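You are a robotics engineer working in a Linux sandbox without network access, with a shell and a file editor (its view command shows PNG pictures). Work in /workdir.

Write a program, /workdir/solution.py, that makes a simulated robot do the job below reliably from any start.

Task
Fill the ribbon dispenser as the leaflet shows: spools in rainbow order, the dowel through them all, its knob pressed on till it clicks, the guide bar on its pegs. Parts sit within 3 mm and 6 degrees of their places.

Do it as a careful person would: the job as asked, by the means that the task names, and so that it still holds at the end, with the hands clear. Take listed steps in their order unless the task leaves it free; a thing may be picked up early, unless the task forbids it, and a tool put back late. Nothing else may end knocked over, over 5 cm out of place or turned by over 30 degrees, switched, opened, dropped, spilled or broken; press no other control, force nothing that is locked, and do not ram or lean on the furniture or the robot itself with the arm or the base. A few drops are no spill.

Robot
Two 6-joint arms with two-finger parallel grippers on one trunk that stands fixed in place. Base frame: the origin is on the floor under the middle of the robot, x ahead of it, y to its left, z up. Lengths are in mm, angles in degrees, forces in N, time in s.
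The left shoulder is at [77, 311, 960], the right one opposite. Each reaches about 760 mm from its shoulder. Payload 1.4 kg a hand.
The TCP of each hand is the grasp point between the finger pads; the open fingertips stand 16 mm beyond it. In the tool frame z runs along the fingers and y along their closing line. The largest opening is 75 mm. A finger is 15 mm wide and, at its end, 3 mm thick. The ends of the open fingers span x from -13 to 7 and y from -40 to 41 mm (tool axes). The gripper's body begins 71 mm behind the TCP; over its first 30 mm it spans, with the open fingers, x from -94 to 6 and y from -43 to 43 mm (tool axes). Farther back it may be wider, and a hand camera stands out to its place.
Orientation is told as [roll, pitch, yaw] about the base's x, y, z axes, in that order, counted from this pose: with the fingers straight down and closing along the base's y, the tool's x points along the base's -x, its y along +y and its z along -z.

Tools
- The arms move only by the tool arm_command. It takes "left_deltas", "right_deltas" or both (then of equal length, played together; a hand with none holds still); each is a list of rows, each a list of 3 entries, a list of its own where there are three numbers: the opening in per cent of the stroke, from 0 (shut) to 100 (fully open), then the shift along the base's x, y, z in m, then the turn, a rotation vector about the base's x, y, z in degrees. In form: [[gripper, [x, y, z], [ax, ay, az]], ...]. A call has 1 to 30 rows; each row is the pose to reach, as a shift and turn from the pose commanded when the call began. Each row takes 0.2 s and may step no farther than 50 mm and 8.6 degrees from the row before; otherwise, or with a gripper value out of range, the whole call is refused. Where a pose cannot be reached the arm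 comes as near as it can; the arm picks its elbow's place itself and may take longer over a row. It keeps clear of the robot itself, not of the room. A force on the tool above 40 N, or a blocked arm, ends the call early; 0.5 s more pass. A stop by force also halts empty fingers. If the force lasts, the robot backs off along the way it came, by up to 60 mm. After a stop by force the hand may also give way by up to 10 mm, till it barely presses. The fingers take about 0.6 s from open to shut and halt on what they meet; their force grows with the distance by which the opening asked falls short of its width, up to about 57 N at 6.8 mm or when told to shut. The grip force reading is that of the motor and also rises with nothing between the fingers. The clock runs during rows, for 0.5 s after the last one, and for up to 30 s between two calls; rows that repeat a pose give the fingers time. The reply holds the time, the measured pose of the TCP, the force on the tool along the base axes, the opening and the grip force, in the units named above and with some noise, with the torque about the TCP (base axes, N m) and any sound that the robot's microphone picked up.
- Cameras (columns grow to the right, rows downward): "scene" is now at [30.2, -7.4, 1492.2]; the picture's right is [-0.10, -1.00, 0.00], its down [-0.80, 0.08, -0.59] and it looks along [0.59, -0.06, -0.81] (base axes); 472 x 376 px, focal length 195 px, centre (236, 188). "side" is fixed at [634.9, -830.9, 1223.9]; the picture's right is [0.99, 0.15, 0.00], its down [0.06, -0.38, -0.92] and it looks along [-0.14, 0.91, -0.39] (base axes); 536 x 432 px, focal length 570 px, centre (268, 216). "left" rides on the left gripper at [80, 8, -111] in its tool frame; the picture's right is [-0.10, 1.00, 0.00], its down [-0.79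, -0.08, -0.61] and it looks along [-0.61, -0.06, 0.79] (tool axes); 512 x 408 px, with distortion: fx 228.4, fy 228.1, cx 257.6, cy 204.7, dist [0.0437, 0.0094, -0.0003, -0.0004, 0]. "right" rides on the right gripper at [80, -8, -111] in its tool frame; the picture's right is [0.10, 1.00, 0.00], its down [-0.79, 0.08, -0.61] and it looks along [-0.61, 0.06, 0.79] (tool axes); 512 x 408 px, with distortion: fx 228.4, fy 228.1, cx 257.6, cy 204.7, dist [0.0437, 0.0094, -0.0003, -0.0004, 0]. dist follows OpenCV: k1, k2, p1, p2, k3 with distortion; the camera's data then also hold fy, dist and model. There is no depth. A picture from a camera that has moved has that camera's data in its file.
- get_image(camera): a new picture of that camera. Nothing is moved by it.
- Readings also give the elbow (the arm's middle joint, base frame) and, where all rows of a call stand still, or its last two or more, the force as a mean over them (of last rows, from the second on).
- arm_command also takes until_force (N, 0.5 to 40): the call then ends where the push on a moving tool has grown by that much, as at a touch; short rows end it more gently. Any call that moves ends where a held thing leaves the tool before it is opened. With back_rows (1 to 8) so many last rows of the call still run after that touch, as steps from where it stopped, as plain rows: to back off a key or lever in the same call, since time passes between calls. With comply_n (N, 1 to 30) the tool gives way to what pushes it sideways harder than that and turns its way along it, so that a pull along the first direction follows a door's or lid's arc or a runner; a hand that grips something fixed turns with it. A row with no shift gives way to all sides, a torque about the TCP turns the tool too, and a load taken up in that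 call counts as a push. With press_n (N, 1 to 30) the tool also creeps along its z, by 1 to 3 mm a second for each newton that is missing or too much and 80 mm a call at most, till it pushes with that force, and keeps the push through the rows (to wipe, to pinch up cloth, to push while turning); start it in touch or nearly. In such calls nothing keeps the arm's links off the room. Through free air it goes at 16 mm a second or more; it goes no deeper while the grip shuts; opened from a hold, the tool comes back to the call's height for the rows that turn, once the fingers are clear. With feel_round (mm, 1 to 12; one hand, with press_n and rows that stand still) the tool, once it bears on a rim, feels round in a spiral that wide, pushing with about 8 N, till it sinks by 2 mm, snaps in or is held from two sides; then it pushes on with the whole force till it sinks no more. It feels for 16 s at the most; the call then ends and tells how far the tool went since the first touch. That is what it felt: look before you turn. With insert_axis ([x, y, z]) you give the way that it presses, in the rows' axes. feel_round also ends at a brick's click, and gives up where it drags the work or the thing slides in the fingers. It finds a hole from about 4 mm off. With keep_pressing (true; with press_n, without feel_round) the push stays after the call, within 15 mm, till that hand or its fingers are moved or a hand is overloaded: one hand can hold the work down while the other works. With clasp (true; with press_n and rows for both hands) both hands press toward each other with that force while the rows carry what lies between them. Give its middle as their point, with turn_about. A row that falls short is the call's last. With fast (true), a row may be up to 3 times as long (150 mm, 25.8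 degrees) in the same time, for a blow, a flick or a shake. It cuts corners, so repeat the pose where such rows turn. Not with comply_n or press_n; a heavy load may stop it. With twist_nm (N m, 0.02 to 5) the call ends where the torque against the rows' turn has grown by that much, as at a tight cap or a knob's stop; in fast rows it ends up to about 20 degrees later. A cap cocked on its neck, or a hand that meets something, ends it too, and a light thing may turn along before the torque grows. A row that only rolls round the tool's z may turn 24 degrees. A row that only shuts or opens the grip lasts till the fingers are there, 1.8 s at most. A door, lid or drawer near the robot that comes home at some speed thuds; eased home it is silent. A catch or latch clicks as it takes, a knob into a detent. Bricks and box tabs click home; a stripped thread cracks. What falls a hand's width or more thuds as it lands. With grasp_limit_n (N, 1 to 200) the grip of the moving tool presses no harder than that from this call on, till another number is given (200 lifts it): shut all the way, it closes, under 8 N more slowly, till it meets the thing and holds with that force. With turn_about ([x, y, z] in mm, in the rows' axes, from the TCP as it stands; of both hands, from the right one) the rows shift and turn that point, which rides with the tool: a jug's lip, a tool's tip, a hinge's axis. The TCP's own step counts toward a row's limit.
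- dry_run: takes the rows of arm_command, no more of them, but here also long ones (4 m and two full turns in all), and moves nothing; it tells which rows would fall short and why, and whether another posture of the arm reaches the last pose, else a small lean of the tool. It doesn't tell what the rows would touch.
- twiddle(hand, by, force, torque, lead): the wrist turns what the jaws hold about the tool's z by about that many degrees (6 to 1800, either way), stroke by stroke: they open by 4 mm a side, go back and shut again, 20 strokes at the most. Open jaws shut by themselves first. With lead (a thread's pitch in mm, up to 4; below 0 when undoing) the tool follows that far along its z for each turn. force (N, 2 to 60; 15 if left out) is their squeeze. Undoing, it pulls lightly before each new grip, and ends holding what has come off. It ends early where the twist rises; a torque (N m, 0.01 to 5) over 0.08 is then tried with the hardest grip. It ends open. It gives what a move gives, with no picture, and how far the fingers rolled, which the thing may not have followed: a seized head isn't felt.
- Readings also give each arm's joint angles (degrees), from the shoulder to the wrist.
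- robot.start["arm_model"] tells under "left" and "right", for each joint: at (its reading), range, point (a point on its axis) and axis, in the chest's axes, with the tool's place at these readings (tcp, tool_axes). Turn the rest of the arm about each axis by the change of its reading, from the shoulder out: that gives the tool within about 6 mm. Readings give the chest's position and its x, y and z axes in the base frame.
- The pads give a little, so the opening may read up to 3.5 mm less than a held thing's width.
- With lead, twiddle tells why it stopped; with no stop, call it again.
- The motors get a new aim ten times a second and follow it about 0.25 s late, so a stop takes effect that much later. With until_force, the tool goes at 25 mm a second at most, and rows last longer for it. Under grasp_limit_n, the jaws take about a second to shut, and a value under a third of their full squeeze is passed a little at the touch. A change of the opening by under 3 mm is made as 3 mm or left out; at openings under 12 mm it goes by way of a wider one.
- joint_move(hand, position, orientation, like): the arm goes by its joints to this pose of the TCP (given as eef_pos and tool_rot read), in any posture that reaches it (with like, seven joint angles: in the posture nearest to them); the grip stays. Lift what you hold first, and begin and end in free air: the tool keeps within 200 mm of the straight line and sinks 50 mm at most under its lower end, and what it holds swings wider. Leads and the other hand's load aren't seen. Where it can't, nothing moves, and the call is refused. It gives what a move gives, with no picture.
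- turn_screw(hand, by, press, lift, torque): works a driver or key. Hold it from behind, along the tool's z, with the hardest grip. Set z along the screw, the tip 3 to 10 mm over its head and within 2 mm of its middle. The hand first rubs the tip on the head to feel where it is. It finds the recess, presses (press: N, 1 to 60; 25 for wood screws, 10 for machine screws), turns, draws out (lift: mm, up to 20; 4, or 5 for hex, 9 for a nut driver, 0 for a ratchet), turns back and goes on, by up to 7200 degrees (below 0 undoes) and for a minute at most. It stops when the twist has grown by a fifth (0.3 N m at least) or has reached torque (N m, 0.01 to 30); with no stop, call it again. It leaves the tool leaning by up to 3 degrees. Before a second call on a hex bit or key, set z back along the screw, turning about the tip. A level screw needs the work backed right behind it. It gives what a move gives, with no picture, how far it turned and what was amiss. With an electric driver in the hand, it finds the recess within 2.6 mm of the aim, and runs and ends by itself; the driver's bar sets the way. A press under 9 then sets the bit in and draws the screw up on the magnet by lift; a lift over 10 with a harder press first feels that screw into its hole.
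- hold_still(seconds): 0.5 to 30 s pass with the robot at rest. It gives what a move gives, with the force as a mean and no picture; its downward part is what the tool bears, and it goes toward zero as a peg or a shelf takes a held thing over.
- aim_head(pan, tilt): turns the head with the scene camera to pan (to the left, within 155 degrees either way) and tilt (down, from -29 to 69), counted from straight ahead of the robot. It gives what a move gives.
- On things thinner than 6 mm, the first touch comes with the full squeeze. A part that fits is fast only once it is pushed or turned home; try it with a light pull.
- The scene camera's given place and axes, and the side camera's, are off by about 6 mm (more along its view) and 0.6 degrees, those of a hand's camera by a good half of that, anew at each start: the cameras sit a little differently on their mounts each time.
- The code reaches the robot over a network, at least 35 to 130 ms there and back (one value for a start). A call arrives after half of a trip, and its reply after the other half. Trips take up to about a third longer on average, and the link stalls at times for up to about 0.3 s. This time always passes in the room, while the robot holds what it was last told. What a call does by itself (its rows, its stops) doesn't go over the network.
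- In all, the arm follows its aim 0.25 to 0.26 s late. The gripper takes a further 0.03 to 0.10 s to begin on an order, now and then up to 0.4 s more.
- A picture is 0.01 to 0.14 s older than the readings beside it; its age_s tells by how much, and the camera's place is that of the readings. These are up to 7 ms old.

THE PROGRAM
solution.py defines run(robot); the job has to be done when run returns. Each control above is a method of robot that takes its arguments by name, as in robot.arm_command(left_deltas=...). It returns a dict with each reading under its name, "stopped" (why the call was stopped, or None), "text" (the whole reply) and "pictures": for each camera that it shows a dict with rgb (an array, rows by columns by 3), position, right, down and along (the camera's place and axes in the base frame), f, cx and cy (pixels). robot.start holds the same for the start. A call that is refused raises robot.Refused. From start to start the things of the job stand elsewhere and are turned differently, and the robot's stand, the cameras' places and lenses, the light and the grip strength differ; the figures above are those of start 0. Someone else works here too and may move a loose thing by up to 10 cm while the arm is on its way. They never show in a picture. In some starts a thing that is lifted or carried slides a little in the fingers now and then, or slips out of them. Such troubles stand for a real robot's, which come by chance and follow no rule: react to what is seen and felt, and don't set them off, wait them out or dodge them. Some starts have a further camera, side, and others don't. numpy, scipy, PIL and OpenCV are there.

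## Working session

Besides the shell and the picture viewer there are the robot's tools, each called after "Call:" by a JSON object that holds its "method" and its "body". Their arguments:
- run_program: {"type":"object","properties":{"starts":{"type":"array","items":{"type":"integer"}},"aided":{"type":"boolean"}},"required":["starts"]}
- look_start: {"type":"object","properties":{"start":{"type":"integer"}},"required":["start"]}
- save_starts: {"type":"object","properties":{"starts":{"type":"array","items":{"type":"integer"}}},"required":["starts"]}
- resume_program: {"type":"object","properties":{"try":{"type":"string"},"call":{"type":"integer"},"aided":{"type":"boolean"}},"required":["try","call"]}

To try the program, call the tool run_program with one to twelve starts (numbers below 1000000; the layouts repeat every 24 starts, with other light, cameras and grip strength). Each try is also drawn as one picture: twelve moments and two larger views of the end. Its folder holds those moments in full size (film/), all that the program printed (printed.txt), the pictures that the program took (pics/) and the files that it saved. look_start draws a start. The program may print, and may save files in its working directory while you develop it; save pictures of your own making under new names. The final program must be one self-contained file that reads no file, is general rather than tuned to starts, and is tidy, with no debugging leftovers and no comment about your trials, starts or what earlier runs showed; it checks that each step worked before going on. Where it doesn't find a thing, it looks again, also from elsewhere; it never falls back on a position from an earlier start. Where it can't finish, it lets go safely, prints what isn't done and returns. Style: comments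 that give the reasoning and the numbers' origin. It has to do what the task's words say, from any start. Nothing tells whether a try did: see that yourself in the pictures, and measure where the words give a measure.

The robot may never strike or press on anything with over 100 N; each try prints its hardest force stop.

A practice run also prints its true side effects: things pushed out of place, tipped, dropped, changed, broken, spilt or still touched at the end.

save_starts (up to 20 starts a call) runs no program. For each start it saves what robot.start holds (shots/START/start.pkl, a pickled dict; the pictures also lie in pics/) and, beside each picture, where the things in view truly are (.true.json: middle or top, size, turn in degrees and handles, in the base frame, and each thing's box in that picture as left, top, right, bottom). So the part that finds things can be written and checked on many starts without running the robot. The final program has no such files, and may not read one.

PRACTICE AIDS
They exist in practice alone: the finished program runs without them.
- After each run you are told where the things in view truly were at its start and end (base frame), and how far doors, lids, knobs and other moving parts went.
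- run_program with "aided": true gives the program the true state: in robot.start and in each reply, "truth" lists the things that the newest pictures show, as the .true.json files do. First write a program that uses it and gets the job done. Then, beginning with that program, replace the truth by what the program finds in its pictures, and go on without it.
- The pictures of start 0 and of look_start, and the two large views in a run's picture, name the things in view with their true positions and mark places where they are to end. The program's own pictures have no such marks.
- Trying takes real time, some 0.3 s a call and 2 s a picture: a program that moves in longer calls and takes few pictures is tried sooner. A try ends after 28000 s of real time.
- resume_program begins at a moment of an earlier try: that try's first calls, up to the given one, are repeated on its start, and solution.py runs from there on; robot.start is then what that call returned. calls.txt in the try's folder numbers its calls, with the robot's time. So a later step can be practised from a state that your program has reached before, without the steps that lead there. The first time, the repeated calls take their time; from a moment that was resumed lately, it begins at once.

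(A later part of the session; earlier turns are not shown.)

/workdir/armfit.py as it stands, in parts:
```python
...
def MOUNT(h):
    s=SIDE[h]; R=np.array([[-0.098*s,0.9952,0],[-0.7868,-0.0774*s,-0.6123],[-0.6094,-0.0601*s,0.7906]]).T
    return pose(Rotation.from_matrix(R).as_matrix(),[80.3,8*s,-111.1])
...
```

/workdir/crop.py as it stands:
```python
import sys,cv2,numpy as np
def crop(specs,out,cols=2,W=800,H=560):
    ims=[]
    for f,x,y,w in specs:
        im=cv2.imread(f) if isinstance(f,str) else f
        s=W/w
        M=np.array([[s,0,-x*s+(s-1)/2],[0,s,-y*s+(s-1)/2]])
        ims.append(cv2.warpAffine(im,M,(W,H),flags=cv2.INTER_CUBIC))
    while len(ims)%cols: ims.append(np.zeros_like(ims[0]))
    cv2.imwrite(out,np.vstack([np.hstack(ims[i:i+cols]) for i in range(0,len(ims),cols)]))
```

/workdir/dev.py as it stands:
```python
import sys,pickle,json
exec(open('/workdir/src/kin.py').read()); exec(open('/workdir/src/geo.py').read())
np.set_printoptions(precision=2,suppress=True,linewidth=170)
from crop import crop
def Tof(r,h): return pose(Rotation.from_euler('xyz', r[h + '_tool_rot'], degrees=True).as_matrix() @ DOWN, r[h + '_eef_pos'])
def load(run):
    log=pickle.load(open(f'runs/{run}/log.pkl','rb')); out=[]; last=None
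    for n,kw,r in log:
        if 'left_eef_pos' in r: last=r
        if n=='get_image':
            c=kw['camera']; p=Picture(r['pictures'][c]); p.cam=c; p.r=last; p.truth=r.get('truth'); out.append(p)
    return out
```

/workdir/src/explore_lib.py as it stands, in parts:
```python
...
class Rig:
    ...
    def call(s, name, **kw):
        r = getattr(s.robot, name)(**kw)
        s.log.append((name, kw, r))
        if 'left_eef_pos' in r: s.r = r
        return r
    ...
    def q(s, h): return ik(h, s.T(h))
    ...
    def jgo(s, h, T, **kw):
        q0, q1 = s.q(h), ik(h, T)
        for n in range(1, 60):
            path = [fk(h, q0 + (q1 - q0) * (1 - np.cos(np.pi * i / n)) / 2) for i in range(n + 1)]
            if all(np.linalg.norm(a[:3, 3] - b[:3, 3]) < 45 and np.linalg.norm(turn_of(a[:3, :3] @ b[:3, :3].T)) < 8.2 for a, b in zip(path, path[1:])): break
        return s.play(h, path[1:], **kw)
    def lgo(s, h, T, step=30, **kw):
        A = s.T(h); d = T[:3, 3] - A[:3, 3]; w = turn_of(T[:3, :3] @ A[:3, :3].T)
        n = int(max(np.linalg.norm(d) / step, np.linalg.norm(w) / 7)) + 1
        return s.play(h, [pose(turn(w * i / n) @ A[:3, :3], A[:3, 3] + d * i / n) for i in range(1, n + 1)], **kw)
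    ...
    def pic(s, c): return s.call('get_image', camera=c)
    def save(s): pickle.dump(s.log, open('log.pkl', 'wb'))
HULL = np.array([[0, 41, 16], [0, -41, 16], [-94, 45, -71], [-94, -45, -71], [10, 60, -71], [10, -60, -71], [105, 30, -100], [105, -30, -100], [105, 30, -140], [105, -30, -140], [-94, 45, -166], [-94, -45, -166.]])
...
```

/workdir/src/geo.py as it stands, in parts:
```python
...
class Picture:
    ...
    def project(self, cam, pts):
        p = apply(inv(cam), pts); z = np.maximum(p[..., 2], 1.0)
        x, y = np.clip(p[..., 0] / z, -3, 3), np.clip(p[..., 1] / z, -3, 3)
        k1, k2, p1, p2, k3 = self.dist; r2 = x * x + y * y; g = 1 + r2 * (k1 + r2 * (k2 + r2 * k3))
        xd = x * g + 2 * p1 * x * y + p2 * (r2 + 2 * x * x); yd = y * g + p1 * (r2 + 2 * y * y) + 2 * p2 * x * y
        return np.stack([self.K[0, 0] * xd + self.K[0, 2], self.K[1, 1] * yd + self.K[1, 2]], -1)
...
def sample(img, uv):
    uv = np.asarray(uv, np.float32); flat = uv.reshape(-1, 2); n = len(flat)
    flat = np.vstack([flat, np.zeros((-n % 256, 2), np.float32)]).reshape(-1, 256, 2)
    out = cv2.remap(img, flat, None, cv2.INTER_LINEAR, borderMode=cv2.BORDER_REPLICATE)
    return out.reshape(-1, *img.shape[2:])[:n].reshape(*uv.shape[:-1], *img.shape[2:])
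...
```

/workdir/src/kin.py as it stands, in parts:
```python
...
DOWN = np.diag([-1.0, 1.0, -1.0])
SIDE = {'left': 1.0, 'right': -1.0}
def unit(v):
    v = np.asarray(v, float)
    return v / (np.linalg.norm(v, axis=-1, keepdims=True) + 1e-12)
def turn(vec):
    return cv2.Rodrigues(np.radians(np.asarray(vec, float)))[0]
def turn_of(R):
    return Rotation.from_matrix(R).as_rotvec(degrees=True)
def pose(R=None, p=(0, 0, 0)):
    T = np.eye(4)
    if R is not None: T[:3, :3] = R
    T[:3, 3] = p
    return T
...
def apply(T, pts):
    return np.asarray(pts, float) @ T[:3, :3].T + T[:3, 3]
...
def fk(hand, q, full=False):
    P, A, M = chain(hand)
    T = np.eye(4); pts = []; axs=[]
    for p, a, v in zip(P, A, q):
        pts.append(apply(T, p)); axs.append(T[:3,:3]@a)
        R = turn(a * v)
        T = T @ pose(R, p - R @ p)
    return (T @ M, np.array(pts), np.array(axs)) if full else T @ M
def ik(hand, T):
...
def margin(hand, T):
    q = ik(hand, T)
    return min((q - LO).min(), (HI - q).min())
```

View /workdir/pics/g.png

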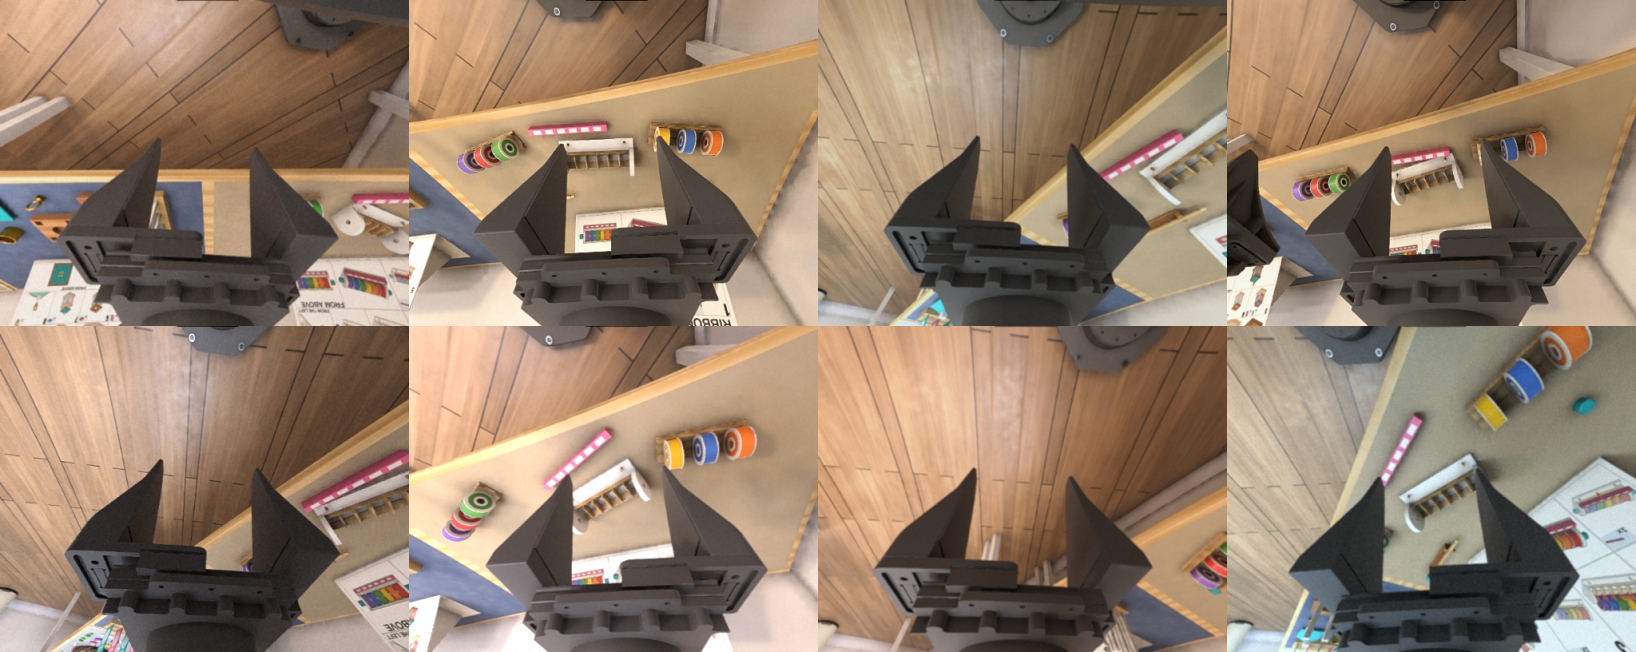

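```bash
cd /workdir; cat > t.py <<'E'
from dev import *
from armfit import MOUNT
from scipy.optimize import least_squares
for run in ('005_start0','007_start0'):
  P=load(run)
  for h in SIDE:
    D=np.array([p.told[:3,3]-(Tof(p.r,h)@MOUNT(h))[:3,3] for p in P if p.cam==h]); print(run,h,np.median(D,0),np.median(abs(D-np.median(D,0)),0))
pics=[]
for s in range(24):
    r=pickle.load(open(f'shots/{s}/start.pkl','rb'))
    for h in SIDE:
        p=Picture(r['pictures'][h]); p.h_=h; p.L=np.log(cv2.GaussianBlur(p.rgb.astype(np.float32).mean(-1),(0,0),0.6)+8); pics.append(p)
    if s<6: print(p.K[:2].ravel(),p.dist)
def step(cam,x): return cam@pose(turn(x[3:]),x[:3])
# polyline: back edge (inner plane), tip, outer front edge
Zb=[-40,-20,0,10]; Zo=[10,0,-20,-46]
def poly(g):
    return np.array([[g[i],0,z] for i,z in enumerate(Zb)]+[[-7,0.3,g[4]],[2,g[6],g[5]]]+[[6.5,g[7+i],z] for i,z in enumerate(Zo)])
g=np.array([-47,-35,-20,-12,15.5,15.5,1.5,3,5,10,20.])
def pts(g):
    V=poly(g); P=[];D=[]
    for a,b in zip(V,V[1:]):
        for t in (0.2,0.5,0.8): P.append(a+(b-a)*t); D.append(unit(b-a))
    P=np.array(P)+[0,37.45,0];D=np.array(D)
    return np.vstack([P,P*[1,-1,1]]),np.vstack([D,-D*[1,-1,1]])
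X=np.zeros((len(pics),6))
for R in (10,5,3,2,2):
    obs=[]
    for p,x in zip(pics,X):
        cam=step(MOUNT(p.h_),x); P,D=pts(g); uv=p.project(cam,P); t=unit(p.project(cam,P+0.1*D)-uv); n=np.c_[t[:,1],-t[:,0]]
        s=np.arange(-R-1,R+1.01,0.25); prof=sample(p.rgb.astype(np.float32).mean(-1),uv[:,None]+s[None,:,None]*n[:,None]); lp=sample(p.L,uv[:,None]+s[None,:,None]*n[:,None])
        gr=lp[:,8:]-lp[:,:-8]; j=gr.argmax(1); r=np.arange(len(j)); ok=gr[r,j]>0.2
        w=np.maximum(np.diff(prof[r[:,None],j[:,None]+np.arange(9)],axis=1),0)**2
        o=s[4:-4][j]+(w*(np.arange(8)-3.5)*0.25).sum(1)/(w.sum(1)+1e-9)
        obs.append((uv+o[:,None]*n,n,ok))
    def res1(p,x,g,ob):
        return ((p.project(step(MOUNT(p.h_),x),pts(g)[0])-ob[0])*ob[1]).sum(1)*ob[2]
    def res(v):
        g=v[:11]; X=v[11:].reshape(-1,6); PP=pts(g)[0]
        return np.r_[np.concatenate([((p.project(step(MOUNT(p.h_),x),PP)-ob[0])*ob[1]).sum(1)*ob[2] for p,x,ob in zip(pics,X,obs)])/0.4,(X/[2,2,2,.3,.3,.3]).ravel()*0.7]
    r=least_squares(res,np.r_[g,X.ravel()],loss='soft_l1',max_nfev=6); g=r.x[:11]; X=r.x[11:].reshape(-1,6)
    e=r.fun[:-X.size].reshape(len(pics),-1)*0.4
    print(R,g,np.mean([o[2].mean() for o in obs]),np.median(abs(e)))
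print(np.median(e,0).reshape(2,-1)); print(np.std(e,0).reshape(2,-1)); print(X[0::2].mean(0),X[0::2].std(0),X[1::2].mean(0),X[1::2].std(0)); print(X[:8])
E
time python3 t.py
```

```text
005_start0 left [-0.11  0.21  0.09] [0.13 0.11 0.1 ]
005_start0 right [ 0.52 -0.86 -0.83] [0.14 0.15 0.14]
007_start0 left [0.   0.2  0.52] [0.09 0.06 0.31]
007_start0 right [ 0.27 -0.56 -0.73] [0.05 0.   0.  ]
[228.4   0.  257.1   0.  228.1 204.2] [ 0.04  0.01 -0.   -0.    0.  ]
[228.4   0.  257.1   0.  228.1 204.2] [ 0.04  0.01 -0.   -0.    0.  ]
[228.4   0.  257.1   0.  228.1 204.2] [ 0.04  0.01 -0.   -0.    0.  ]
[228.4   0.  257.1   0.  228.1 204.2] [ 0.04  0.01 -0.   -0.    0.  ]
[228.4   0.  257.1   0.  228.1 204.2] [ 0.04  0.01 -0.   -0.    0.  ]
[228.4   0.  257.1   0.  228.1 204.2] [ 0.04  0.01 -0.   -0.    0.  ]
10 [-46.02 -33.16 -19.4  -11.57  15.38  16.94   0.39   2.58   3.48   8.88  20.51] 0.8904320987654321 0.7129832100601932
5 [-45.69 -32.58 -19.3  -11.34  15.36  18.32   0.94   2.25   3.44   8.26  20.12] 0.8684413580246914 0.41396806390741125
3 [-45.37 -32.26 -19.31 -11.15  15.51  18.84   1.3    1.95   3.33   7.98  19.98] 0.8580246913580248 0.31069413157530523
2 [-44.08 -31.5  -19.21 -10.14  15.6   18.31   1.21   1.72   3.21   7.73  19.74] 0.8541666666666666 0.18394407200608795
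2 [-44.19 -31.64 -19.29 -10.25  15.62  18.27   1.23   1.7    3.17   7.65  19.72] 0.8611111111111112 0.17464124246350804
[[ 0.    0.   -0.   -0.05 -0.    0.    0.    0.   -0.01  0.    0.    0.    0.    0.    0.01  0.   -0.02 -0.07  0.01  0.   -0.18  0.    0.24  0.26 -0.43 -0.09  0.22]
 [ 0.    0.    0.    0.   -0.02 -0.02  0.    0.   -0.01  0.    0.    0.    0.06  0.02 -0.01  0.27 -0.18 -0.05  0.24  0.02 -0.07  0.    0.36  0.16 -0.52 -0.15  0.01]]
[[0.36 0.37 0.32 0.26 0.48 0.24 0.32 0.24 0.25 0.32 0.43 0.27 0.39 0.91 0.56 0.42 0.34 0.23 0.23 0.38 0.32 0.22 0.25 0.27 0.3  0.45 0.57]
 [0.33 0.45 0.42 0.41 0.48 0.59 0.4  0.34 0.25 0.21 0.18 0.38 0.39 0.28 0.35 0.53 0.35 0.42 0.44 0.46 0.55 0.2  0.22 0.18 0.41 0.56 0.65]]
[ 0.18  0.34  0.22 -0.37  0.24  0.2 ] [0.52 1.1  3.08 0.47 0.57 0.24] [-0.1   0.35  0.16 -0.37 -0.22 -0.22] [0.46 1.1  3.56 0.59 0.56 0.24]
[[-0.43 -0.77  1.23 -0.05 -0.09  0.42]
 [-0.44 -0.3  -0.5  -0.22 -0.17 -0.68]
 [ 1.06  0.8   0.13 -0.73  0.97 -0.12]
 [-0.44  0.97 -2.9  -1.73 -0.88  0.23]
 [ 0.19  1.75 -0.04 -0.5   0.23  0.29]
 [-0.22  0.89 -4.58 -0.84 -0.36 -0.24]
 [-0.45 -0.1  -0.89 -0.27 -0.35 -0.05]
 [ 0.22 -1.05  3.59  0.23 -0.02  0.14]]
real	2m24.177s
user	2m21.635s
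sys	0m0.769s
```

```bash
cd /workdir; cat > t.py <<'E'
from dev import *
from armfit import MOUNT
from scipy.optimize import least_squares
pics=[]
for s in range(24):
    r=pickle.load(open(f'shots/{s}/start.pkl','rb'))
    for h in SIDE:
        p=Picture(r['pictures'][h]); p.h_=h; p.L=np.log(cv2.GaussianBlur(p.rgb.astype(np.float32).mean(-1),(0,0),0.6)+8); pics.append(p)
def step(cam,x): return cam@pose(turn(x[3:6]),x[:3])
Zb=[-40,-20,0,10]; Zo=[10,0,-20,-46]
def poly(g):
    return np.array([[g[i],0,z] for i,z in enumerate(Zb)]+[[-7,0.3,g[4]],[2,g[6],g[5]]]+[[6.5,g[7+i],z] for i,z in enumerate(Zo)])
g=np.array([-44.19,-31.64,-19.29,-10.25,15.62,18.27,1.23,1.7,3.17,7.65,19.72])
def pts(g):
    V=poly(g); P=[];D=[]
    for a,b in zip(V,V[1:]):
        for t in (0.2,0.5,0.8): P.append(a+(b-a)*t); D.append(unit(b-a))
    P=np.array(P)+[0,37.45,0];D=np.array(D)
    return np.vstack([P,P*[1,-1,1]]),np.vstack([D,-D*[1,-1,1]])
P,D=pts(g); ims=[]
for k,p in enumerate(pics):
  out=[]
  for sf in (1e-5,0.03):
    x=np.zeros(8); c=p.K[:2,2]
    pr=lambda x,P:(p.project(step(MOUNT(p.h_),x),P)-c)*(1+x[6])+c
    for R in (12,6,3,2,2):
        uv=pr(x,P); t=unit(pr(x,P+0.1*D)-uv); n=np.c_[t[:,1],-t[:,0]]
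        s=np.arange(-R-1,R+1.01,0.25); prof=sample(p.rgb.astype(np.float32).mean(-1),uv[:,None]+s[None,:,None]*n[:,None]); lp=sample(p.L,uv[:,None]+s[None,:,None]*n[:,None])
        gr=lp[:,8:]-lp[:,:-8]; j=gr.argmax(1); r=np.arange(len(j)); ok=gr[r,j]>0.2
        w=np.maximum(np.diff(prof[r[:,None],j[:,None]+np.arange(9)],axis=1),0)**2
        o=s[4:-4][j]+(w*(np.arange(8)-3.5)*0.25).sum(1)/(w.sum(1)+1e-9); tg=uv+o[:,None]*n
        r=least_squares(lambda x:np.r_[(((pr(x,P)-tg)*n).sum(1)+x[7])*ok/0.3,x/[1.5,1.5,3,.5,.5,.5,sf,0.3]],x,loss='soft_l1'); x=r.x
    out+=[np.sqrt(np.mean(np.minimum(r.fun[:54]**2,9)))*0.3,*x]
  if k<20: print(k,np.array(out))
  if k<8:
    im=cv2.resize(p.rgb[...,::-1],None,fx=5,fy=5,interpolation=cv2.INTER_CUBIC)
    for u in pr(x,P): cv2.circle(im,tuple(np.round((u*5+2)*8).astype(int)),16,(0,255,0),-1,cv2.LINE_AA,3)
    ims.append(im[780:1500,400:2200])
cv2.imwrite('pics/g.png',np.vstack(ims[2:4]))
E
time python3 t.py
```

```text
0 [ 0.29 -1.37 -1.29  1.25 -0.28  0.25  0.31  0.    0.    0.28 -1.43 -0.86 -0.89 -0.1   0.26  0.3   0.02  0.05]
1 [ 0.23 -1.54  0.19 -0.75 -0.07  0.21 -0.87 -0.   -0.17  0.25 -0.64  0.19 -1.33 -0.22 -0.11 -0.68 -0.   -0.32]
2 [ 0.32  2.64  1.13  0.5  -0.5   0.38 -0.02  0.    0.14  0.32  2.57  1.32 -0.37 -0.42  0.4  -0.03  0.01  0.17]
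3 [  0.38  -4.44  -0.97  -9.01  -3.61   0.14  -0.49   0.    -0.85   0.42  -4.91  -0.83 -10.99  -3.32   0.33  -0.5    0.02  -0.56]
4 [ 0.31  0.1   2.89 -0.1   0.    0.26  0.25 -0.    0.03  0.3   0.11  2.86  0.08 -0.01  0.25  0.25 -0.    0.02]
5 [ 0.25  0.72  1.76 -4.71 -0.51 -0.68 -0.09 -0.   -0.12  0.25  0.93  1.71 -4.17 -0.53 -0.75 -0.08 -0.   -0.13]
6 [ 0.28 -1.65  0.09 -0.89 -0.17  0.07 -0.23 -0.    0.01  0.27 -1.54  0.02 -0.69 -0.2   0.03 -0.23 -0.   -0.  ]
7 [ 0.27  0.45 -1.61  3.47 -0.02 -0.1   0.15  0.    0.08  0.27  0.28 -0.97  0.47  0.25 -0.03  0.15  0.02  0.16]
8 [ 0.24 -0.74  1.59  6.01 -0.22 -0.23  0.03  0.   -0.24  0.25 -0.86  2.48  2.4   0.16 -0.18  0.01  0.03 -0.15]
9 [ 0.27 -1.23  3.53 -2.1  -0.37 -0.52 -0.43 -0.    0.    0.28 -1.19  3.35 -1.53 -0.42 -0.54 -0.42 -0.    0.02]
10 [ 0.27 -0.62 -2.08 -0.32 -0.5  -0.14  0.36  0.   -0.07  0.27 -0.8  -1.48 -2.47 -0.26 -0.08  0.37  0.01 -0.03]
11 [ 0.18  1.31  1.33 14.59 -0.37  0.46 -0.32  0.   -0.36  0.24  1.55  2.45  8.98  0.19  0.37 -0.3   0.05 -0.1 ]
12 [ 0.31  1.2   0.4  -0.36 -0.41  0.22  0.29  0.   -0.12  0.31  1.25  0.69 -1.76 -0.28  0.19  0.28  0.01 -0.09]
13 [ 0.26  0.34 -2.08 -1.1   0.12  0.21 -0.12  0.   -0.15  0.26  0.4  -1.98 -1.4   0.17  0.19 -0.11  0.   -0.12]
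14 [ 0.35  2.21 -2.49  1.67  0.17  0.54  0.4   0.   -0.39  0.34  2.27 -2.04 -0.53  0.36  0.5   0.4   0.02 -0.3 ]
15 [ 0.26 -1.21  2.71 -0.29 -0.34 -0.2  -0.17  0.    0.16  0.27 -1.25  2.78 -0.62 -0.31 -0.18 -0.17  0.    0.17]
16 [ 0.29  1.62 -1.02  1.24 -0.16  0.2   0.24  0.   -0.04  0.31  1.77 -0.39 -0.71  0.09  0.14  0.22  0.01  0.  ]
17 [ 0.46  7.8  -4.72 -3.89 -4.79 -1.98 -1.08 -0.   -0.64  0.33  0.81  5.88 -1.61 -1.18  0.69  0.04 -0.03 -0.87]
18 [ 0.33  0.72  3.55  8.17 -0.61  0.58  0.67  0.   -0.02  0.29  0.68  4.27  2.25 -0.29  0.56  0.74  0.05  0.11]
19 [ 0.24 -0.47  0.03 -2.34 -0.39 -0.12 -0.25  0.    0.07  0.24 -0.5   0.09 -2.72 -0.37 -0.11 -0.24  0.    0.08]
real	0m22.680s
user	0m22.430s
sys	0m0.418s
```

View /workdir/pics/g.png

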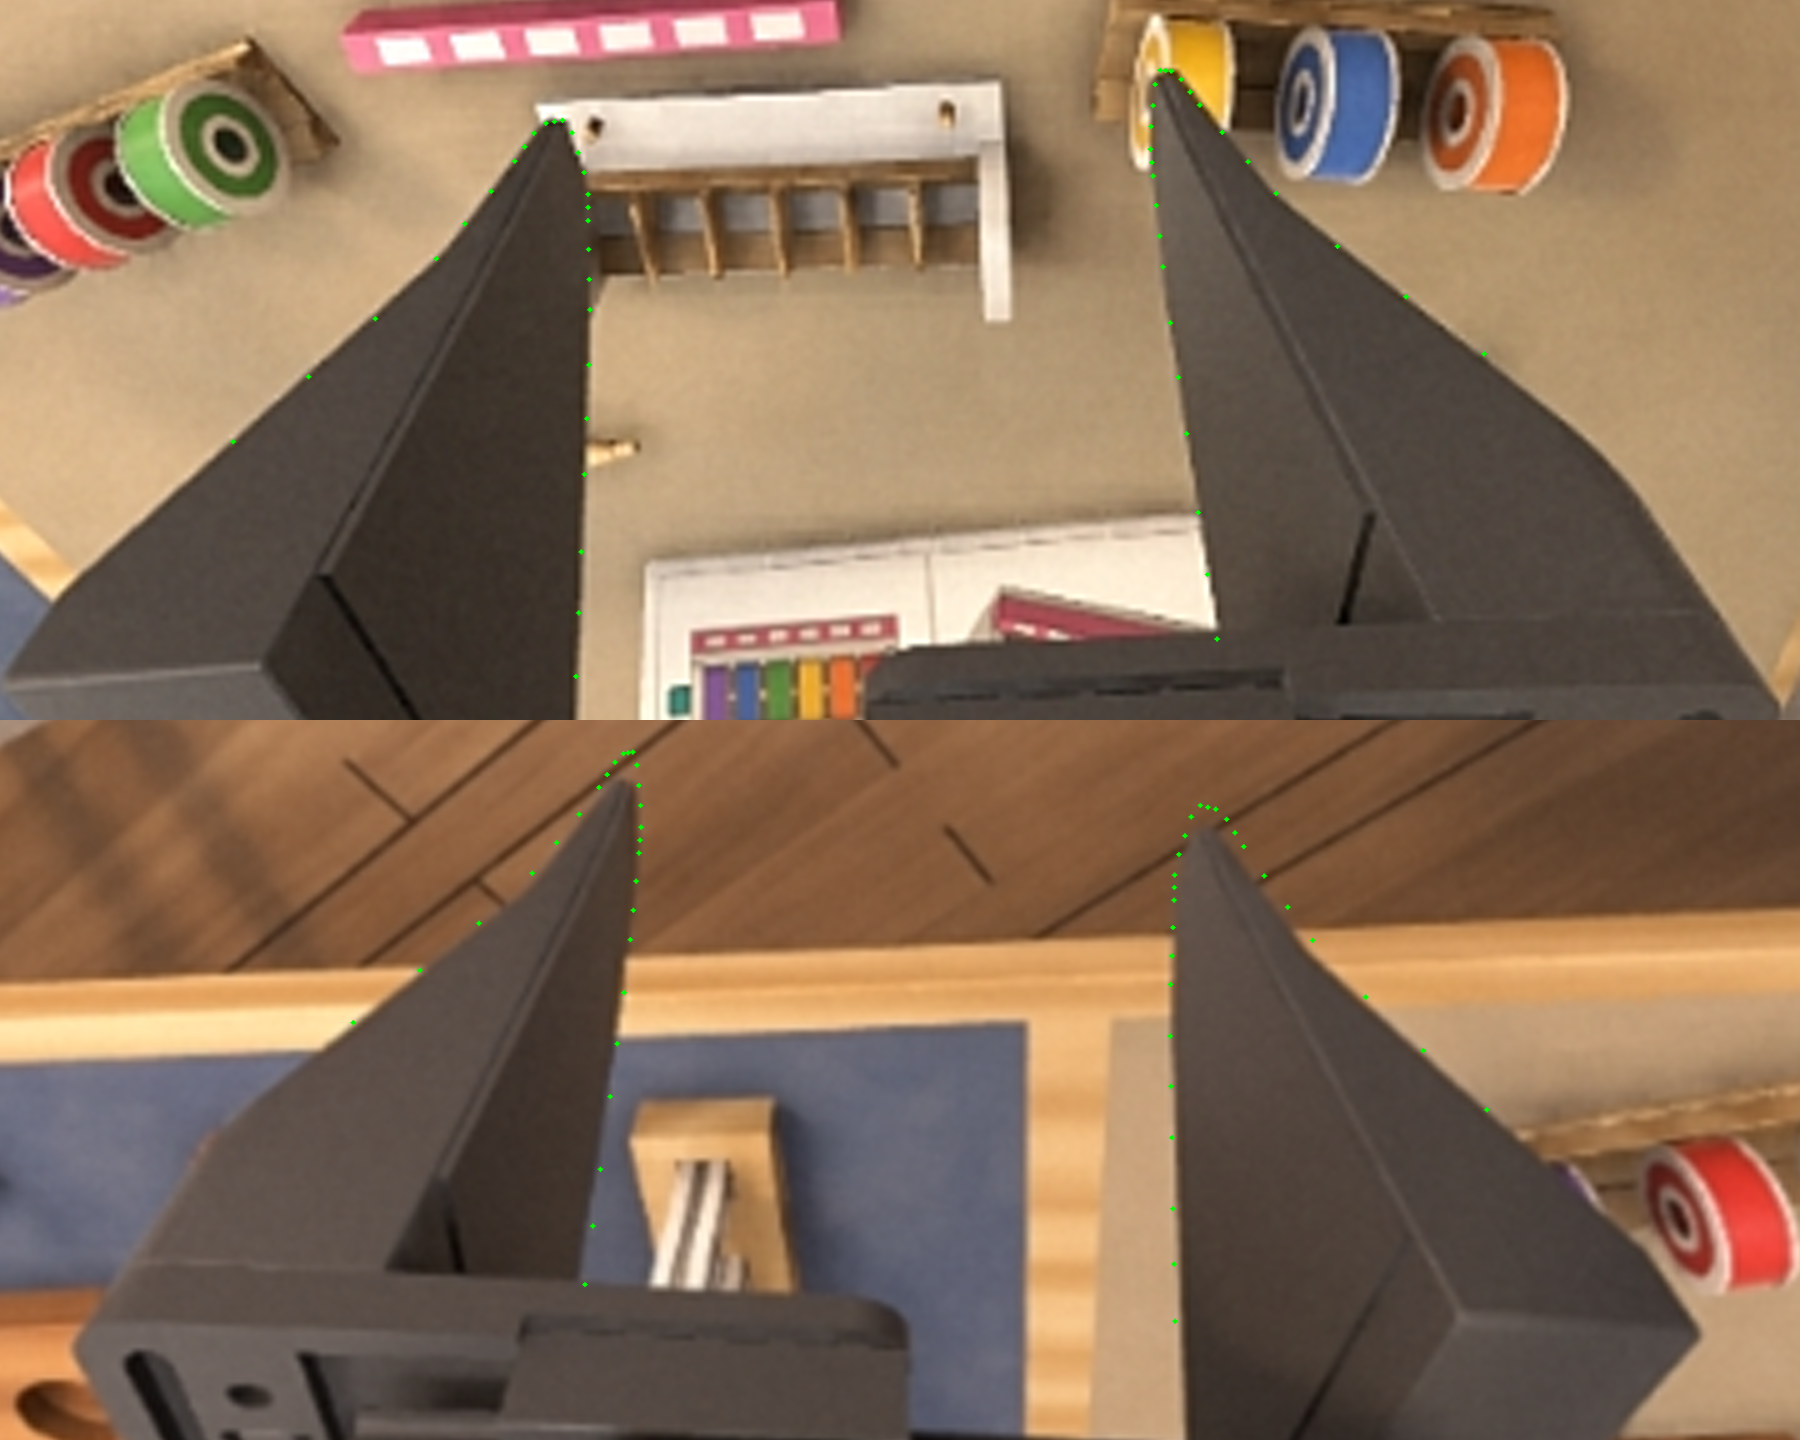

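```bash
cd /workdir; cat src/exp2.py; cat > t.py <<'E'
from dev import *
log=pickle.load(open('runs/006_start0/log.pkl','rb'))
aim={h:Tof(log[0][2],h) for h in SIDE}; out=[]
for n,kw,r in log[1:]:
    if n=='arm_command':
        for h in SIDE:
            if h+'_deltas' in kw:
                g,d,w=kw[h+'_deltas'][-1]; aim[h]=pose(turn(w)@aim[h][:3,:3],aim[h][:3,3]+np.array(d)*1000)
        out.append((r['clock'],len(list(kw.values())[0]),*ik('left',aim['left']),*ik('left',Tof(r,'left'))))
out=np.array(out)
for o in out[:70]: print(o[:2],o[2:8]-out[1,2:8],o[8:]-out[1,2:8])
E
python3 t.py
```

```text
def run(robot):
    g = Rig(robot); rng = np.random.default_rng(1); h='left'
    np.set_printoptions(precision=2,suppress=True,linewidth=170)
    T0 = pose(aim([0.45, -0.2, -0.8], np.array([0, 1., 0])), [550, 50, 840])
    cmd=[g.T(h)]
    def play(path,**kw):
        ref=cmd[0]
        rows=[[100,((T[:3,3]-ref[:3,3])/1000).tolist(),turn_of(T[:3,:3]@ref[:3,:3].T).tolist()] for T in path]
        g.call('arm_command',left_deltas=rows,**kw); cmd[0]=path[-1]
    def err(T): return np.r_[g.T(h)[:3,3]-T[:3,3],g.q(h)-ik(h,T)]
    def line(A,B,n): 
        w=turn_of(B[:3,:3]@A[:3,:3].T); return [pose(turn(w*i/n)@A[:3,:3],A[:3,3]+(B[:3,3]-A[:3,3])*i/n) for i in range(1,n+1)]
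    q0,q1=ik(h,cmd[0]),ik(h,T0)
    play([fk(h,q0+(q1-q0)*i/28) for i in range(1,29)])
    print('creep')
    for k in range(5): print(err(T0)); g.call('hold_still',seconds=1.0)
    for k in range(4): play([T0]*3); print(err(T0))
    def away():
        A=pose(turn(rng.normal(0,2,3))@T0[:3,:3],T0[:3,3]+unit(rng.normal(0,1,3))*25); play(line(cmd[0],A,3))
    for name in ['plain','slow','dither1','dither2','dither3','above']:
        E=[]
        for k in range(7):
            away()
            if name=='plain': play(line(cmd[0],T0,2)+[T0]*2)
            if name=='slow': play(line(cmd[0],T0,14)+[T0]*2)
            if name=='above':
                A=pose(T0[:3,:3],T0[:3,3]+[0,0,20]); play(line(cmd[0],A,3)+line(A,T0,8)+[T0])
            if name.startswith('dither'):
                amp=np.array([.6,.8,1.2,1,.8,.8])*np.array([1,1,-1,1,1,1] if name!='dither3' else [1,1,1,1,1,1])
                seq=[1,-.9,.8,-.7,.6,-.5,.45,-.4,.35,-.3,.2,-.1] if name=='dither1' else np.repeat([1,-.8,.65,-.5,.4,-.3,.2],2)
                play(line(cmd[0],T0,2)+[fk(h,q1+amp*a) for a in seq]+[T0]*2)
            E.append(err(T0))
        E=np.array(E); print(name,'mean',E.mean(0),'sd',E.std(0))
    for gain in (1,0.6):
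      for k in range(5):
        away(); play(line(cmd[0],T0,3)+[T0]); out=[]
        for it in range(7):
            M=g.T(h); out.append(np.linalg.norm(M[:3,3]-T0[:3,3]))
            play([pose(turn(gain*turn_of(T0[:3,:3]@M[:3,:3].T))@cmd[0][:3,:3],cmd[0][:3,3]+gain*(T0[:3,3]-M[:3,3]))]*2)
        print(gain,np.array(out))
    print(robot.dry_run(left_deltas=[[100,[0.3,0,0],[0,0,0]]]))
    g.save()
[ 6.4 28. ] [-0.  0. -0. -0. -0.  0.] [-0.31  0.13 -0.55  0.58 -0.14  0.14]
[15.3  3. ] [0. 0. 0. 0. 0. 0.] [-0.17  0.11 -0.49  0.54 -0.18  0.09]
[16.5  3. ] [0. 0. 0. 0. 0. 0.] [-0.17  0.11 -0.49  0.54 -0.18  0.09]
[17.7  3. ] [0. 0. 0. 0. 0. 0.] [-0.17  0.11 -0.49  0.54 -0.18  0.09]
[18.8  3. ] [0. 0. 0. 0. 0. 0.] [-0.17  0.11 -0.49  0.54 -0.18  0.09]
[20.  3.] [-0.13 -4.51  5.49  0.83  0.01  0.61] [-0.27 -4.07  5.22  0.65 -0.19  0.13]
[21.4  4. ] [0. 0. 0. 0. 0. 0.] [-0.13 -0.39  0.13  0.34 -0.1   0.12]
[22.6  3. ] [-1.22  0.85 -7.3   6.89 -1.56  0.37] [-1.11  0.27 -6.62  6.3  -1.39  0.24]
[24.  4.] [-0. -0.  0.  0. -0.  0.] [-0.03  0.35  0.09  0.03 -0.22  0.1 ]
[25.1  3. ] [-1.99  4.11 -4.56 -0.71 -2.49 -1.94] [-1.75  3.77 -4.11 -0.73 -2.19 -1.66]
[26.5  4. ] [ 0. -0.  0.  0. -0.  0.] [-0.07  0.32  0.13 -0.46 -0.39  0.  ]
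[27.7  3. ] [-2.09 -5.14  5.74 -1.92 -2.   -1.2 ] [-1.87 -4.46  5.53 -2.02 -1.82 -0.99]
[29.  4.] [ 0. -0.  0.  0. -0.  0.] [ 0.07 -0.26  0.79 -0.87 -0.1  -0.04]
[30.2  3. ] [ -0.62  -9.21  16.09 -12.93  -2.68   0.66] [ -0.5   -8.48  15.78 -13.05  -2.63   0.53]
[31.6  4. ] [-0. -0.  0. -0. -0.  0.] [-0.21  0.15  0.01 -0.43 -0.36  0.22]
[32.7  3. ] [-0.79  3.33 -6.77  3.4   3.27 -3.83] [-0.7   3.02 -6.35  2.86  2.6  -3.5 ]
[34.1  4. ] [ 0. -0.  0. -0. -0.  0.] [-0.26  0.54 -0.06 -0.11  0.08 -0.53]
[35.2  3. ] [ 2.37  2.23  0.7  -6.07  2.28  1.75] [ 2.15  1.98  0.12 -5.49  1.88  1.46]
[36.6  4. ] [ 0. -0.  0. -0. -0.  0.] [ 0.36  0.39  0.28 -0.6   0.33  0.57]
[37.8  3. ] [-0.22  2.02  3.42 -7.18  0.53 -0.83] [-0.04  1.68  3.01 -6.86  0.33 -0.37]
[41.5 16. ] [ 0. -0.  0. -0.  0.  0.] [ 0.01  0.2   0.7  -0.67  0.12 -0.2 ]
[42.7  3. ] [-0.35 -2.33  5.82 -1.33  0.19  0.22] [-0.14 -1.47  4.71 -0.66  0.06  0.02]
[46.5 16. ] [ 0. -0.  0. -0.  0.  0.] [-0.   -0.46  0.67 -0.35  0.18  0.16]
[47.6  3. ] [ 3.44  3.72 -4.34  0.22  5.02  3.12] [ 3.07  2.87 -3.74  0.28  4.47  2.67]
[51.4 16. ] [ 0. -0.  0. -0.  0.  0.] [ 0.14  0.6  -0.24  0.12  0.12  0.23]
[52.5  3. ] [ 0.74 -3.66  8.65 -4.55 -0.81 -0.95] [ 0.57 -3.17  8.4  -4.4  -0.69 -0.53]
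[56.3 16. ] [-0. -0.  0. -0. -0.  0.] [ 0.2  -0.3   0.11  0.   -0.44 -0.42]
[57.5  3. ] [-3.35 -0.86  2.24 -0.07 -3.71 -5.53] [-3.23 -0.3   1.58  0.25 -3.72 -5.43]
[61.2 16. ] [ 0. -0.  0. -0. -0.  0.] [-0.32 -0.28  0.35  0.16 -0.4  -0.21]
[62.4  3. ] [-0.9   5.1  -4.87  0.23 -2.06  0.78] [-0.7   4.97 -4.83  0.31 -1.84  0.59]
[66.2 16. ] [ 0. -0.  0. -0. -0.  0.] [-0.26  0.44  0.15 -0.29 -0.39  0.07]
[67.3  3. ] [ 2.12  4.06 -3.42 -1.22  2.19  2.98] [ 1.77  3.91 -3.12 -1.31  1.78  2.57]
[71.1 16. ] [ 0. -0.  0. -0. -0.  0.] [ 0.15  0.44 -0.2  -0.1   0.37  0.3 ]
[72.2  3. ] [-1.68 -2.29 -1.01  5.18 -0.81 -2.96] [-1.76 -1.77 -0.7   4.68 -0.85 -2.74]
[76. 16.] [ 0. -0.  0. -0.  0.  0.] [-0.1   0.08  0.24 -0.21 -0.12 -0.08]
[77.2  3. ] [-0.55  1.35  2.8  -2.89  0.66 -1.26] [-0.48  0.95  2.8  -3.02  0.22 -1.02]
[81. 16.] [ 0. -0.  0. -0.  0.  0.] [ 0.07  0.02  0.12 -0.06  0.15  0.1 ]
[82.1  3. ] [ 0.48  1.03 -6.43  5.18 -1.47 -1.89] [ 0.31  0.79 -6.12  5.04 -1.19 -1.48]
[85.9 16. ] [ 0. -0.  0. -0.  0.  0.] [-0.06  0.26  0.03 -0.05 -0.07 -0.08]
[87.  3.] [ 0.9   5.55 -5.72  1.44  0.9   3.36] [ 0.76  5.22 -5.17  0.98  0.55  3.08]
[90.8 16. ] [ 0. -0.  0. -0.  0.  0.] [-0.05  0.18 -0.07  0.05  0.04  0.01]
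[92.  3.] [ 1.03  0.74 -7.09  7.89  2.46 -1.86] [ 0.61  0.38 -6.88  7.69  1.9  -1.62]
[95.7 16. ] [ 0. -0.  0. -0.  0.  0.] [ 0.01 -0.04  0.34 -0.15  0.01 -0.03]
[96.9  3. ] [ 1.18  2.96 -8.4   5.48 -0.1  -0.24] [ 1.14  2.28 -7.29  4.59 -0.01  0.02]
[100.7  16. ] [ 0. -0.  0. -0.  0.  0.] [ 0.02  0.14 -0.07  0.36 -0.07  0.09]
[102.   3.] [-2.13 -1.94  7.28 -6.98 -0.21 -8.24] [-2.   -1.63  6.95 -6.36 -0.21 -7.89]
[105.7  16. ] [ 0. -0.  0. -0.  0.  0.] [ 0.02 -0.12  0.46 -0.49  0.03 -0.08]
[106.9   3. ] [ 0.99 -3.7   2.17  1.2  -2.7   0.85] [ 0.91 -3.22  2.02  0.9  -2.29  0.65]
[111.  18.] [ 0. -0.  0. -0.  0.  0.] [-0.04  0.14  0.45 -0.43 -0.21  0.03]
[112.2   3. ] [ 1.32 -0.57  5.29 -4.6  -0.34  1.34] [ 1.17 -0.02  4.69 -4.16 -0.13  1.29]
[116.4  18. ] [ 0. -0.  0. -0.  0.  0.] [-0.1   0.16 -0.3   0.37 -0.09 -0.12]
[117.5   3. ] [-1.41  3.32 -4.62 -0.86 -0.92 -3.68] [-1.31  2.79 -3.9  -1.05 -0.76 -3.43]
[121.7  18. ] [ 0. -0.  0. -0.  0.  0.] [-0.03 -0.02 -0.08  0.21 -0.08 -0.02]
[122.9   3. ] [-0.75  2.94  0.68 -3.93  0.49 -1.72] [-0.71  2.76  0.4  -3.45  0.13 -1.63]
[127.  18.] [ 0. -0.  0. -0.  0.  0.] [ 0.05  0.13 -0.15  0.13  0.21  0.04]
[128.2   3. ] [ 1.64 -3.69  1.86  1.63  1.49 -1.48] [ 1.38 -3.29  1.92  1.22  1.12 -1.38]
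[132.4  18. ] [ 0. -0.  0. -0.  0.  0.] [ 0.01  0.01 -0.03  0.13 -0.11 -0.07]
[133.5   3. ] [-3.88 -3.43  7.76 -5.38 -6.17 -5.77] [-3.62 -2.88  7.46 -5.25 -6.08 -5.31]
[137.7  18. ] [ 0. -0.  0. -0.  0.  0.] [ 0.02  0.14  0.15  0.01 -0.1   0.12]
[139.   3.] [-3.13 -1.38  1.71 -0.62 -2.03 -0.79] [-2.93 -1.19  1.44 -0.17 -2.07 -0.71]
[143.2  18. ] [ 0. -0.  0. -0.  0.  0.] [ 0.01  0.01  0.19  0.01 -0.05  0.11]
[144.3   3. ] [-0.75  0.66 -6.02  4.5  -1.21 -0.3 ] [-0.58  0.28 -5.74  4.28 -0.9  -0.18]
[148.5  18. ] [ 0. -0.  0. -0.  0.  0.] [ 0.07 -0.2   0.1   0.09 -0.06  0.11]
[149.7   3. ] [-1.24 -6.01  5.71 -0.05 -4.41 -0.09] [-1.15 -5.61  5.18  0.15 -4.27 -0.01]
[153.8  18. ] [ 0. -0.  0. -0.  0.  0.] [ 0.01  0.29 -0.02 -0.33  0.03  0.01]
[155.   3.] [-2.1   4.47 -6.17  2.25 -1.47 -3.75] [-1.94  4.2  -5.78  1.93 -1.24 -3.45]
[159.2  18. ] [ 0. -0.  0. -0.  0.  0.] [-0.01  0.33  0.02  0.25  0.08  0.06]
[160.3   3. ] [-0.22 -1.36 -3.13  3.69 -2.95 -2.09] [-0.26 -1.19 -2.31  3.07 -2.76 -1.62]
[164.5  18. ] [ 0. -0.  0. -0.  0.  0.] [-0.02 -0.34  0.79 -0.31 -0.05 -0.14]
[165.6   3. ] [  1.37  -6.78  14.4  -11.26   4.62  -1.29] [  1.14  -6.33  14.2  -10.87   4.15  -1.17]
```

```bash
cd /workdir; cat > src/exp4.py <<'E'
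def run(robot):
    g = Rig(robot); rng = np.random.default_rng(1)
    np.set_printoptions(precision=2,suppress=True,linewidth=190)
    cmd={h:g.T(h) for h in SIDE}
    Q0={'left':np.array([-5,45,62,40,80,10.]),'right':np.array([15,25,85,45,100,-30.])}
    def play(paths,tag='',**kw):
        rows={h+'_deltas':[[100,((T[:3,3]-cmd[h][:3,3])/1000).tolist(),turn_of(T[:3,:3]@cmd[h][:3,:3].T).tolist()] for T in p] for h,p in paths.items()}
        r=g.call('arm_command',**rows,**kw)
        for h in paths: cmd[h]=paths[h][-1]
        r['tag']=tag; r['cmd']={h:ik(h,cmd[h]) for h in SIDE}
        return r
    for h in SIDE: print(fk(h,Q0[h])[:3,3])
    play({h:[fk(h,g.q(h)+(Q0[h]-g.q(h))*i/25) for i in range(1,26)] for h in SIDE})
    sg=np.array([1,1,-1,1,1,1.])
    def go(seq,tag): return play({h:[fk(h,Q0[h]+sg*a) for a in seq] for h in SIDE},tag)
    go([1,2,3,3],'pre'); go([2,1,0,0],'pre')
    a=0
    for i in range(22): a-=0.07; go([a],'stair')
    for i in range(36): a+=0.07; go([a],'stair')
    for s in (0.2,0.4,0.8):
        for d in (-1,1):
            for i in range(8 if s<0.5 else 5): a+=d*s; go([a,a],'step%g'%s)
    for s in (0.1,0.3,1.0):
        for d in (1,-1):
            for k in range(3):
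                go(list(np.linspace(a,-2.5*d,4))+[-2.5*d],'pre'); n=int(round(2.5/s)); a=0
                go(list(np.linspace(-2.5*d,0,n+1)[1:])+[0,0],'ramp%g'%s)
    for d in (1,-1):
        for amp in np.arange(0.2,1.5,0.1): go([d*amp,0,0],'pulse%.1f'%(d*amp))
    # push the cradle's left plate along its axis with shut fingers
    g.jgo('right',pose(DOWN,[300,-400,960]))
    g.grip['left']=0
    ax=np.array([np.cos(np.radians(-106.6)),np.sin(np.radians(-106.6)),0]); ay=np.cross([0,0,1],ax)
    R=aim(unit(ax*0.4+ay*0.6+[0,0,-1]),-ax)
    p=np.array([554,48,740])+ay*11
    for T in (pose(R,p-ax*135+[0,0,120]),pose(R,p-ax*135+[0,0,55]),pose(R,p-ax*50+[0,0,55])): print(margin('left',T),ik('left',T))
    g.jgo('left',pose(R,p-ax*135+[0,0,130])); print(g.q('left')); g.pic('left')
    g.lgo('left',pose(R,p-ax*135+[0,0,55]),step=15); g.pic('left'); g.pic('side')
    for k in range(10):
        r=g.call('arm_command',left_deltas=[[0,(ax*0.008*(i+1)/2).tolist(),[0,0,0]] for i in range(2)]+[[0,(ax*0.008).tolist(),[0,0,0]]]*2)
        print((g.T('left')[:3,3]-p)@ax,r['left_eef_pos'],r['left_wrist_force'],r['stopped'])
        if np.linalg.norm(r['left_wrist_force'])>15: break
    g.pic('left'); g.pic('side')
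    T=g.T('left'); g.lgo('left',pose(R,T[:3,3]-ax*30+[0,0,80])); g.pic('side')
    g.save()
E
cat src/kin.py src/explore_lib.py src/exp4.py > solution.py; python3 -c "
exec(open('solution.py').read())
np.set_printoptions(precision=2,suppress=True)
print(fk('left',np.array([-5,45,62,40,80,10.])),fk('right',np.array([15,25,85,45,100,-30.])))
ax=np.array([np.cos(np.radians(-106.6)),np.sin(np.radians(-106.6)),0]); ay=np.cross([0,0,1],ax)
R=aim(unit(ax*0.4+ay*0.6+[0,0,-1]),-ax)
p=np.array([554,48,740])+ay*11
for T in (pose(R,p-ax*135+[0,0,120]),pose(R,p-ax*135+[0,0,55]),pose(R,p-ax*50+[0,0,55])): print(margin('left',T),ik('left',T),apply(T,HULL)[:,2].min())
"
```

```text
[[ -0.82  -0.14   0.55 612.03]
 [ -0.24   0.96  -0.13 311.75]
 [ -0.51  -0.24  -0.83 910.52]
 [  0.     0.     0.     1.  ]] [[  -0.67   -0.6     0.45  504.52]
 [  -0.69    0.72   -0.06 -233.22]
 [  -0.29   -0.35   -0.89  943.71]
 [   0.      0.      0.      1.  ]]
22.709913770503846 [ 10.87  42.03  81.27  27.59  68.2  -95.29] 825.9279603370668
22.709913770503846 [ 10.87  48.4   85.99  16.49  68.2  -95.29] 760.9279603370668
32.15287622553339 [ 21.24  47.81  87.65  12.31  73.5  -85.85] 760.9279603370668
```

Call:
{"method": "run_program", "body": {"starts": [0], "aided": true}}

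```text
start 0: the program ran to its end; ended at 238 s after 185 calls; force stops 0; side effects: none; picture: runs/008_start0/film.png
truly, at the start (base frame, mm): dispenser cradle middle [554.0, 48.0, 773.0], turned -107.0 degrees; red satin spool middle [529.0, -202.0, 774.0], turned -166.0 degrees; orange satin spool middle [478.0, 309.0, 774.0], turned -180.0 degrees; yellow satin spool middle [478.0, 201.0, 774.0], turned 0.0 degrees; green satin spool middle [516.0, -150.0, 774.0], turned 13.0 degrees; blue satin spool middle [478.0, 255.0, 774.0], turned 180.0 degrees; purple satin spool middle [541.0, -255.0, 774.0], turned 13.0 degrees; spool dowel middle [710.0, -91.0, 759.0], turned -68.0 degrees; guide bar middle [456.0, 40.0, 750.0], turned -76.0 degrees; end knob middle [599.0, 302.0, 750.0], turned 172.0 degrees; grooved post middle [577.0, -548.0, 814.0], turned -79.0 degrees; spool holder middle [478.0, 255.0, 749.0], turned -90.0 degrees; grooved post middle [629.0, -538.0, 814.0], turned -79.0 degrees; spool holder middle [529.0, -202.0, 749.0], turned -77.0 degrees; grooved post middle [680.0, -528.0, 814.0], turned -79.0 degrees; post stand middle [654.0, -533.0, 751.0], turned 11.0 degrees
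truly, at the end (base frame, mm): dispenser cradle middle [544.0, 1.0, 773.0], turned -107.0 degrees; red satin spool middle [529.0, -202.0, 774.0], turned -166.0 degrees; orange satin spool middle [478.0, 309.0, 774.0], turned -180.0 degrees; yellow satin spool middle [478.0, 201.0, 774.0], turned 0.0 degrees; green satin spool middle [516.0, -150.0, 774.0], turned 13.0 degrees; blue satin spool middle [478.0, 255.0, 774.0], turned 180.0 degrees; purple satin spool middle [541.0, -255.0, 774.0], turned 13.0 degrees; spool dowel middle [710.0, -91.0, 759.0], turned -68.0 degrees; guide bar middle [454.0, 39.0, 750.0], turned -78.0 degrees; end knob middle [599.0, 302.0, 750.0], turned 172.0 degrees; spool holder middle [478.0, 255.0, 749.0], turned -90.0 degrees; ribbon dispenser leaflet middle [862.0, 156.0, 873.0], turned -70.0 degrees; dowel rest middle [709.0, -94.0, 751.0], turned -95.0 degrees; grooved post middle [577.0, -548.0, 814.0], turned -79.0 degrees; spool holder middle [529.0, -202.0, 749.0], turned -77.0 degrees; grooved post middle [629.0, -538.0, 814.0], turned -79.0 degrees
[612.03 311.75 910.52]
[ 504.52 -233.22  943.71]
22.709913770503846 [ 10.87  42.03  81.27  27.59  68.2  -95.29]
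22.709913770503846 [ 10.87  48.4   85.99  16.49  68.2  -95.29]
32.15287622553339 [ 21.24  47.81  87.65  12.31  73.5  -85.85]
[ 10.8   42.06  79.54  29.3   68.59 -94.59]
-125.53265139093887 [600.6, 165.1, 799.1] [-0.2, 0.5, 0.5] None
-116.16495846549972 [598.0, 156.1, 797.8] [1.2, 0.1, 0.2] None
-108.8770063671434 [595.3, 149.3, 796.8] [1.1, -0.6, -0.3] None
-105.99191289652298 [595.6, 146.2, 797.8] [1.4, 1.1, -0.1] None
-96.23076519407275 [593.3, 136.7, 798.5] [1.4, 0.2, 1.0] None
-88.82492093888534 [592.2, 129.3, 799.1] [0.8, 1.9, 0.5] None
-80.9113465597248 [591.0, 121.4, 799.7] [0.6, 0.7, 1.2] None
-73.36265812083485 [589.4, 114.0, 800.4] [-0.1, 1.5, 1.1] None
-65.18364686871939 [586.6, 106.3, 800.5] [-0.3, 1.4, 1.2] None
-58.056982043581016 [584.8, 99.4, 801.3] [0.6, 1.3, 0.5] None
```

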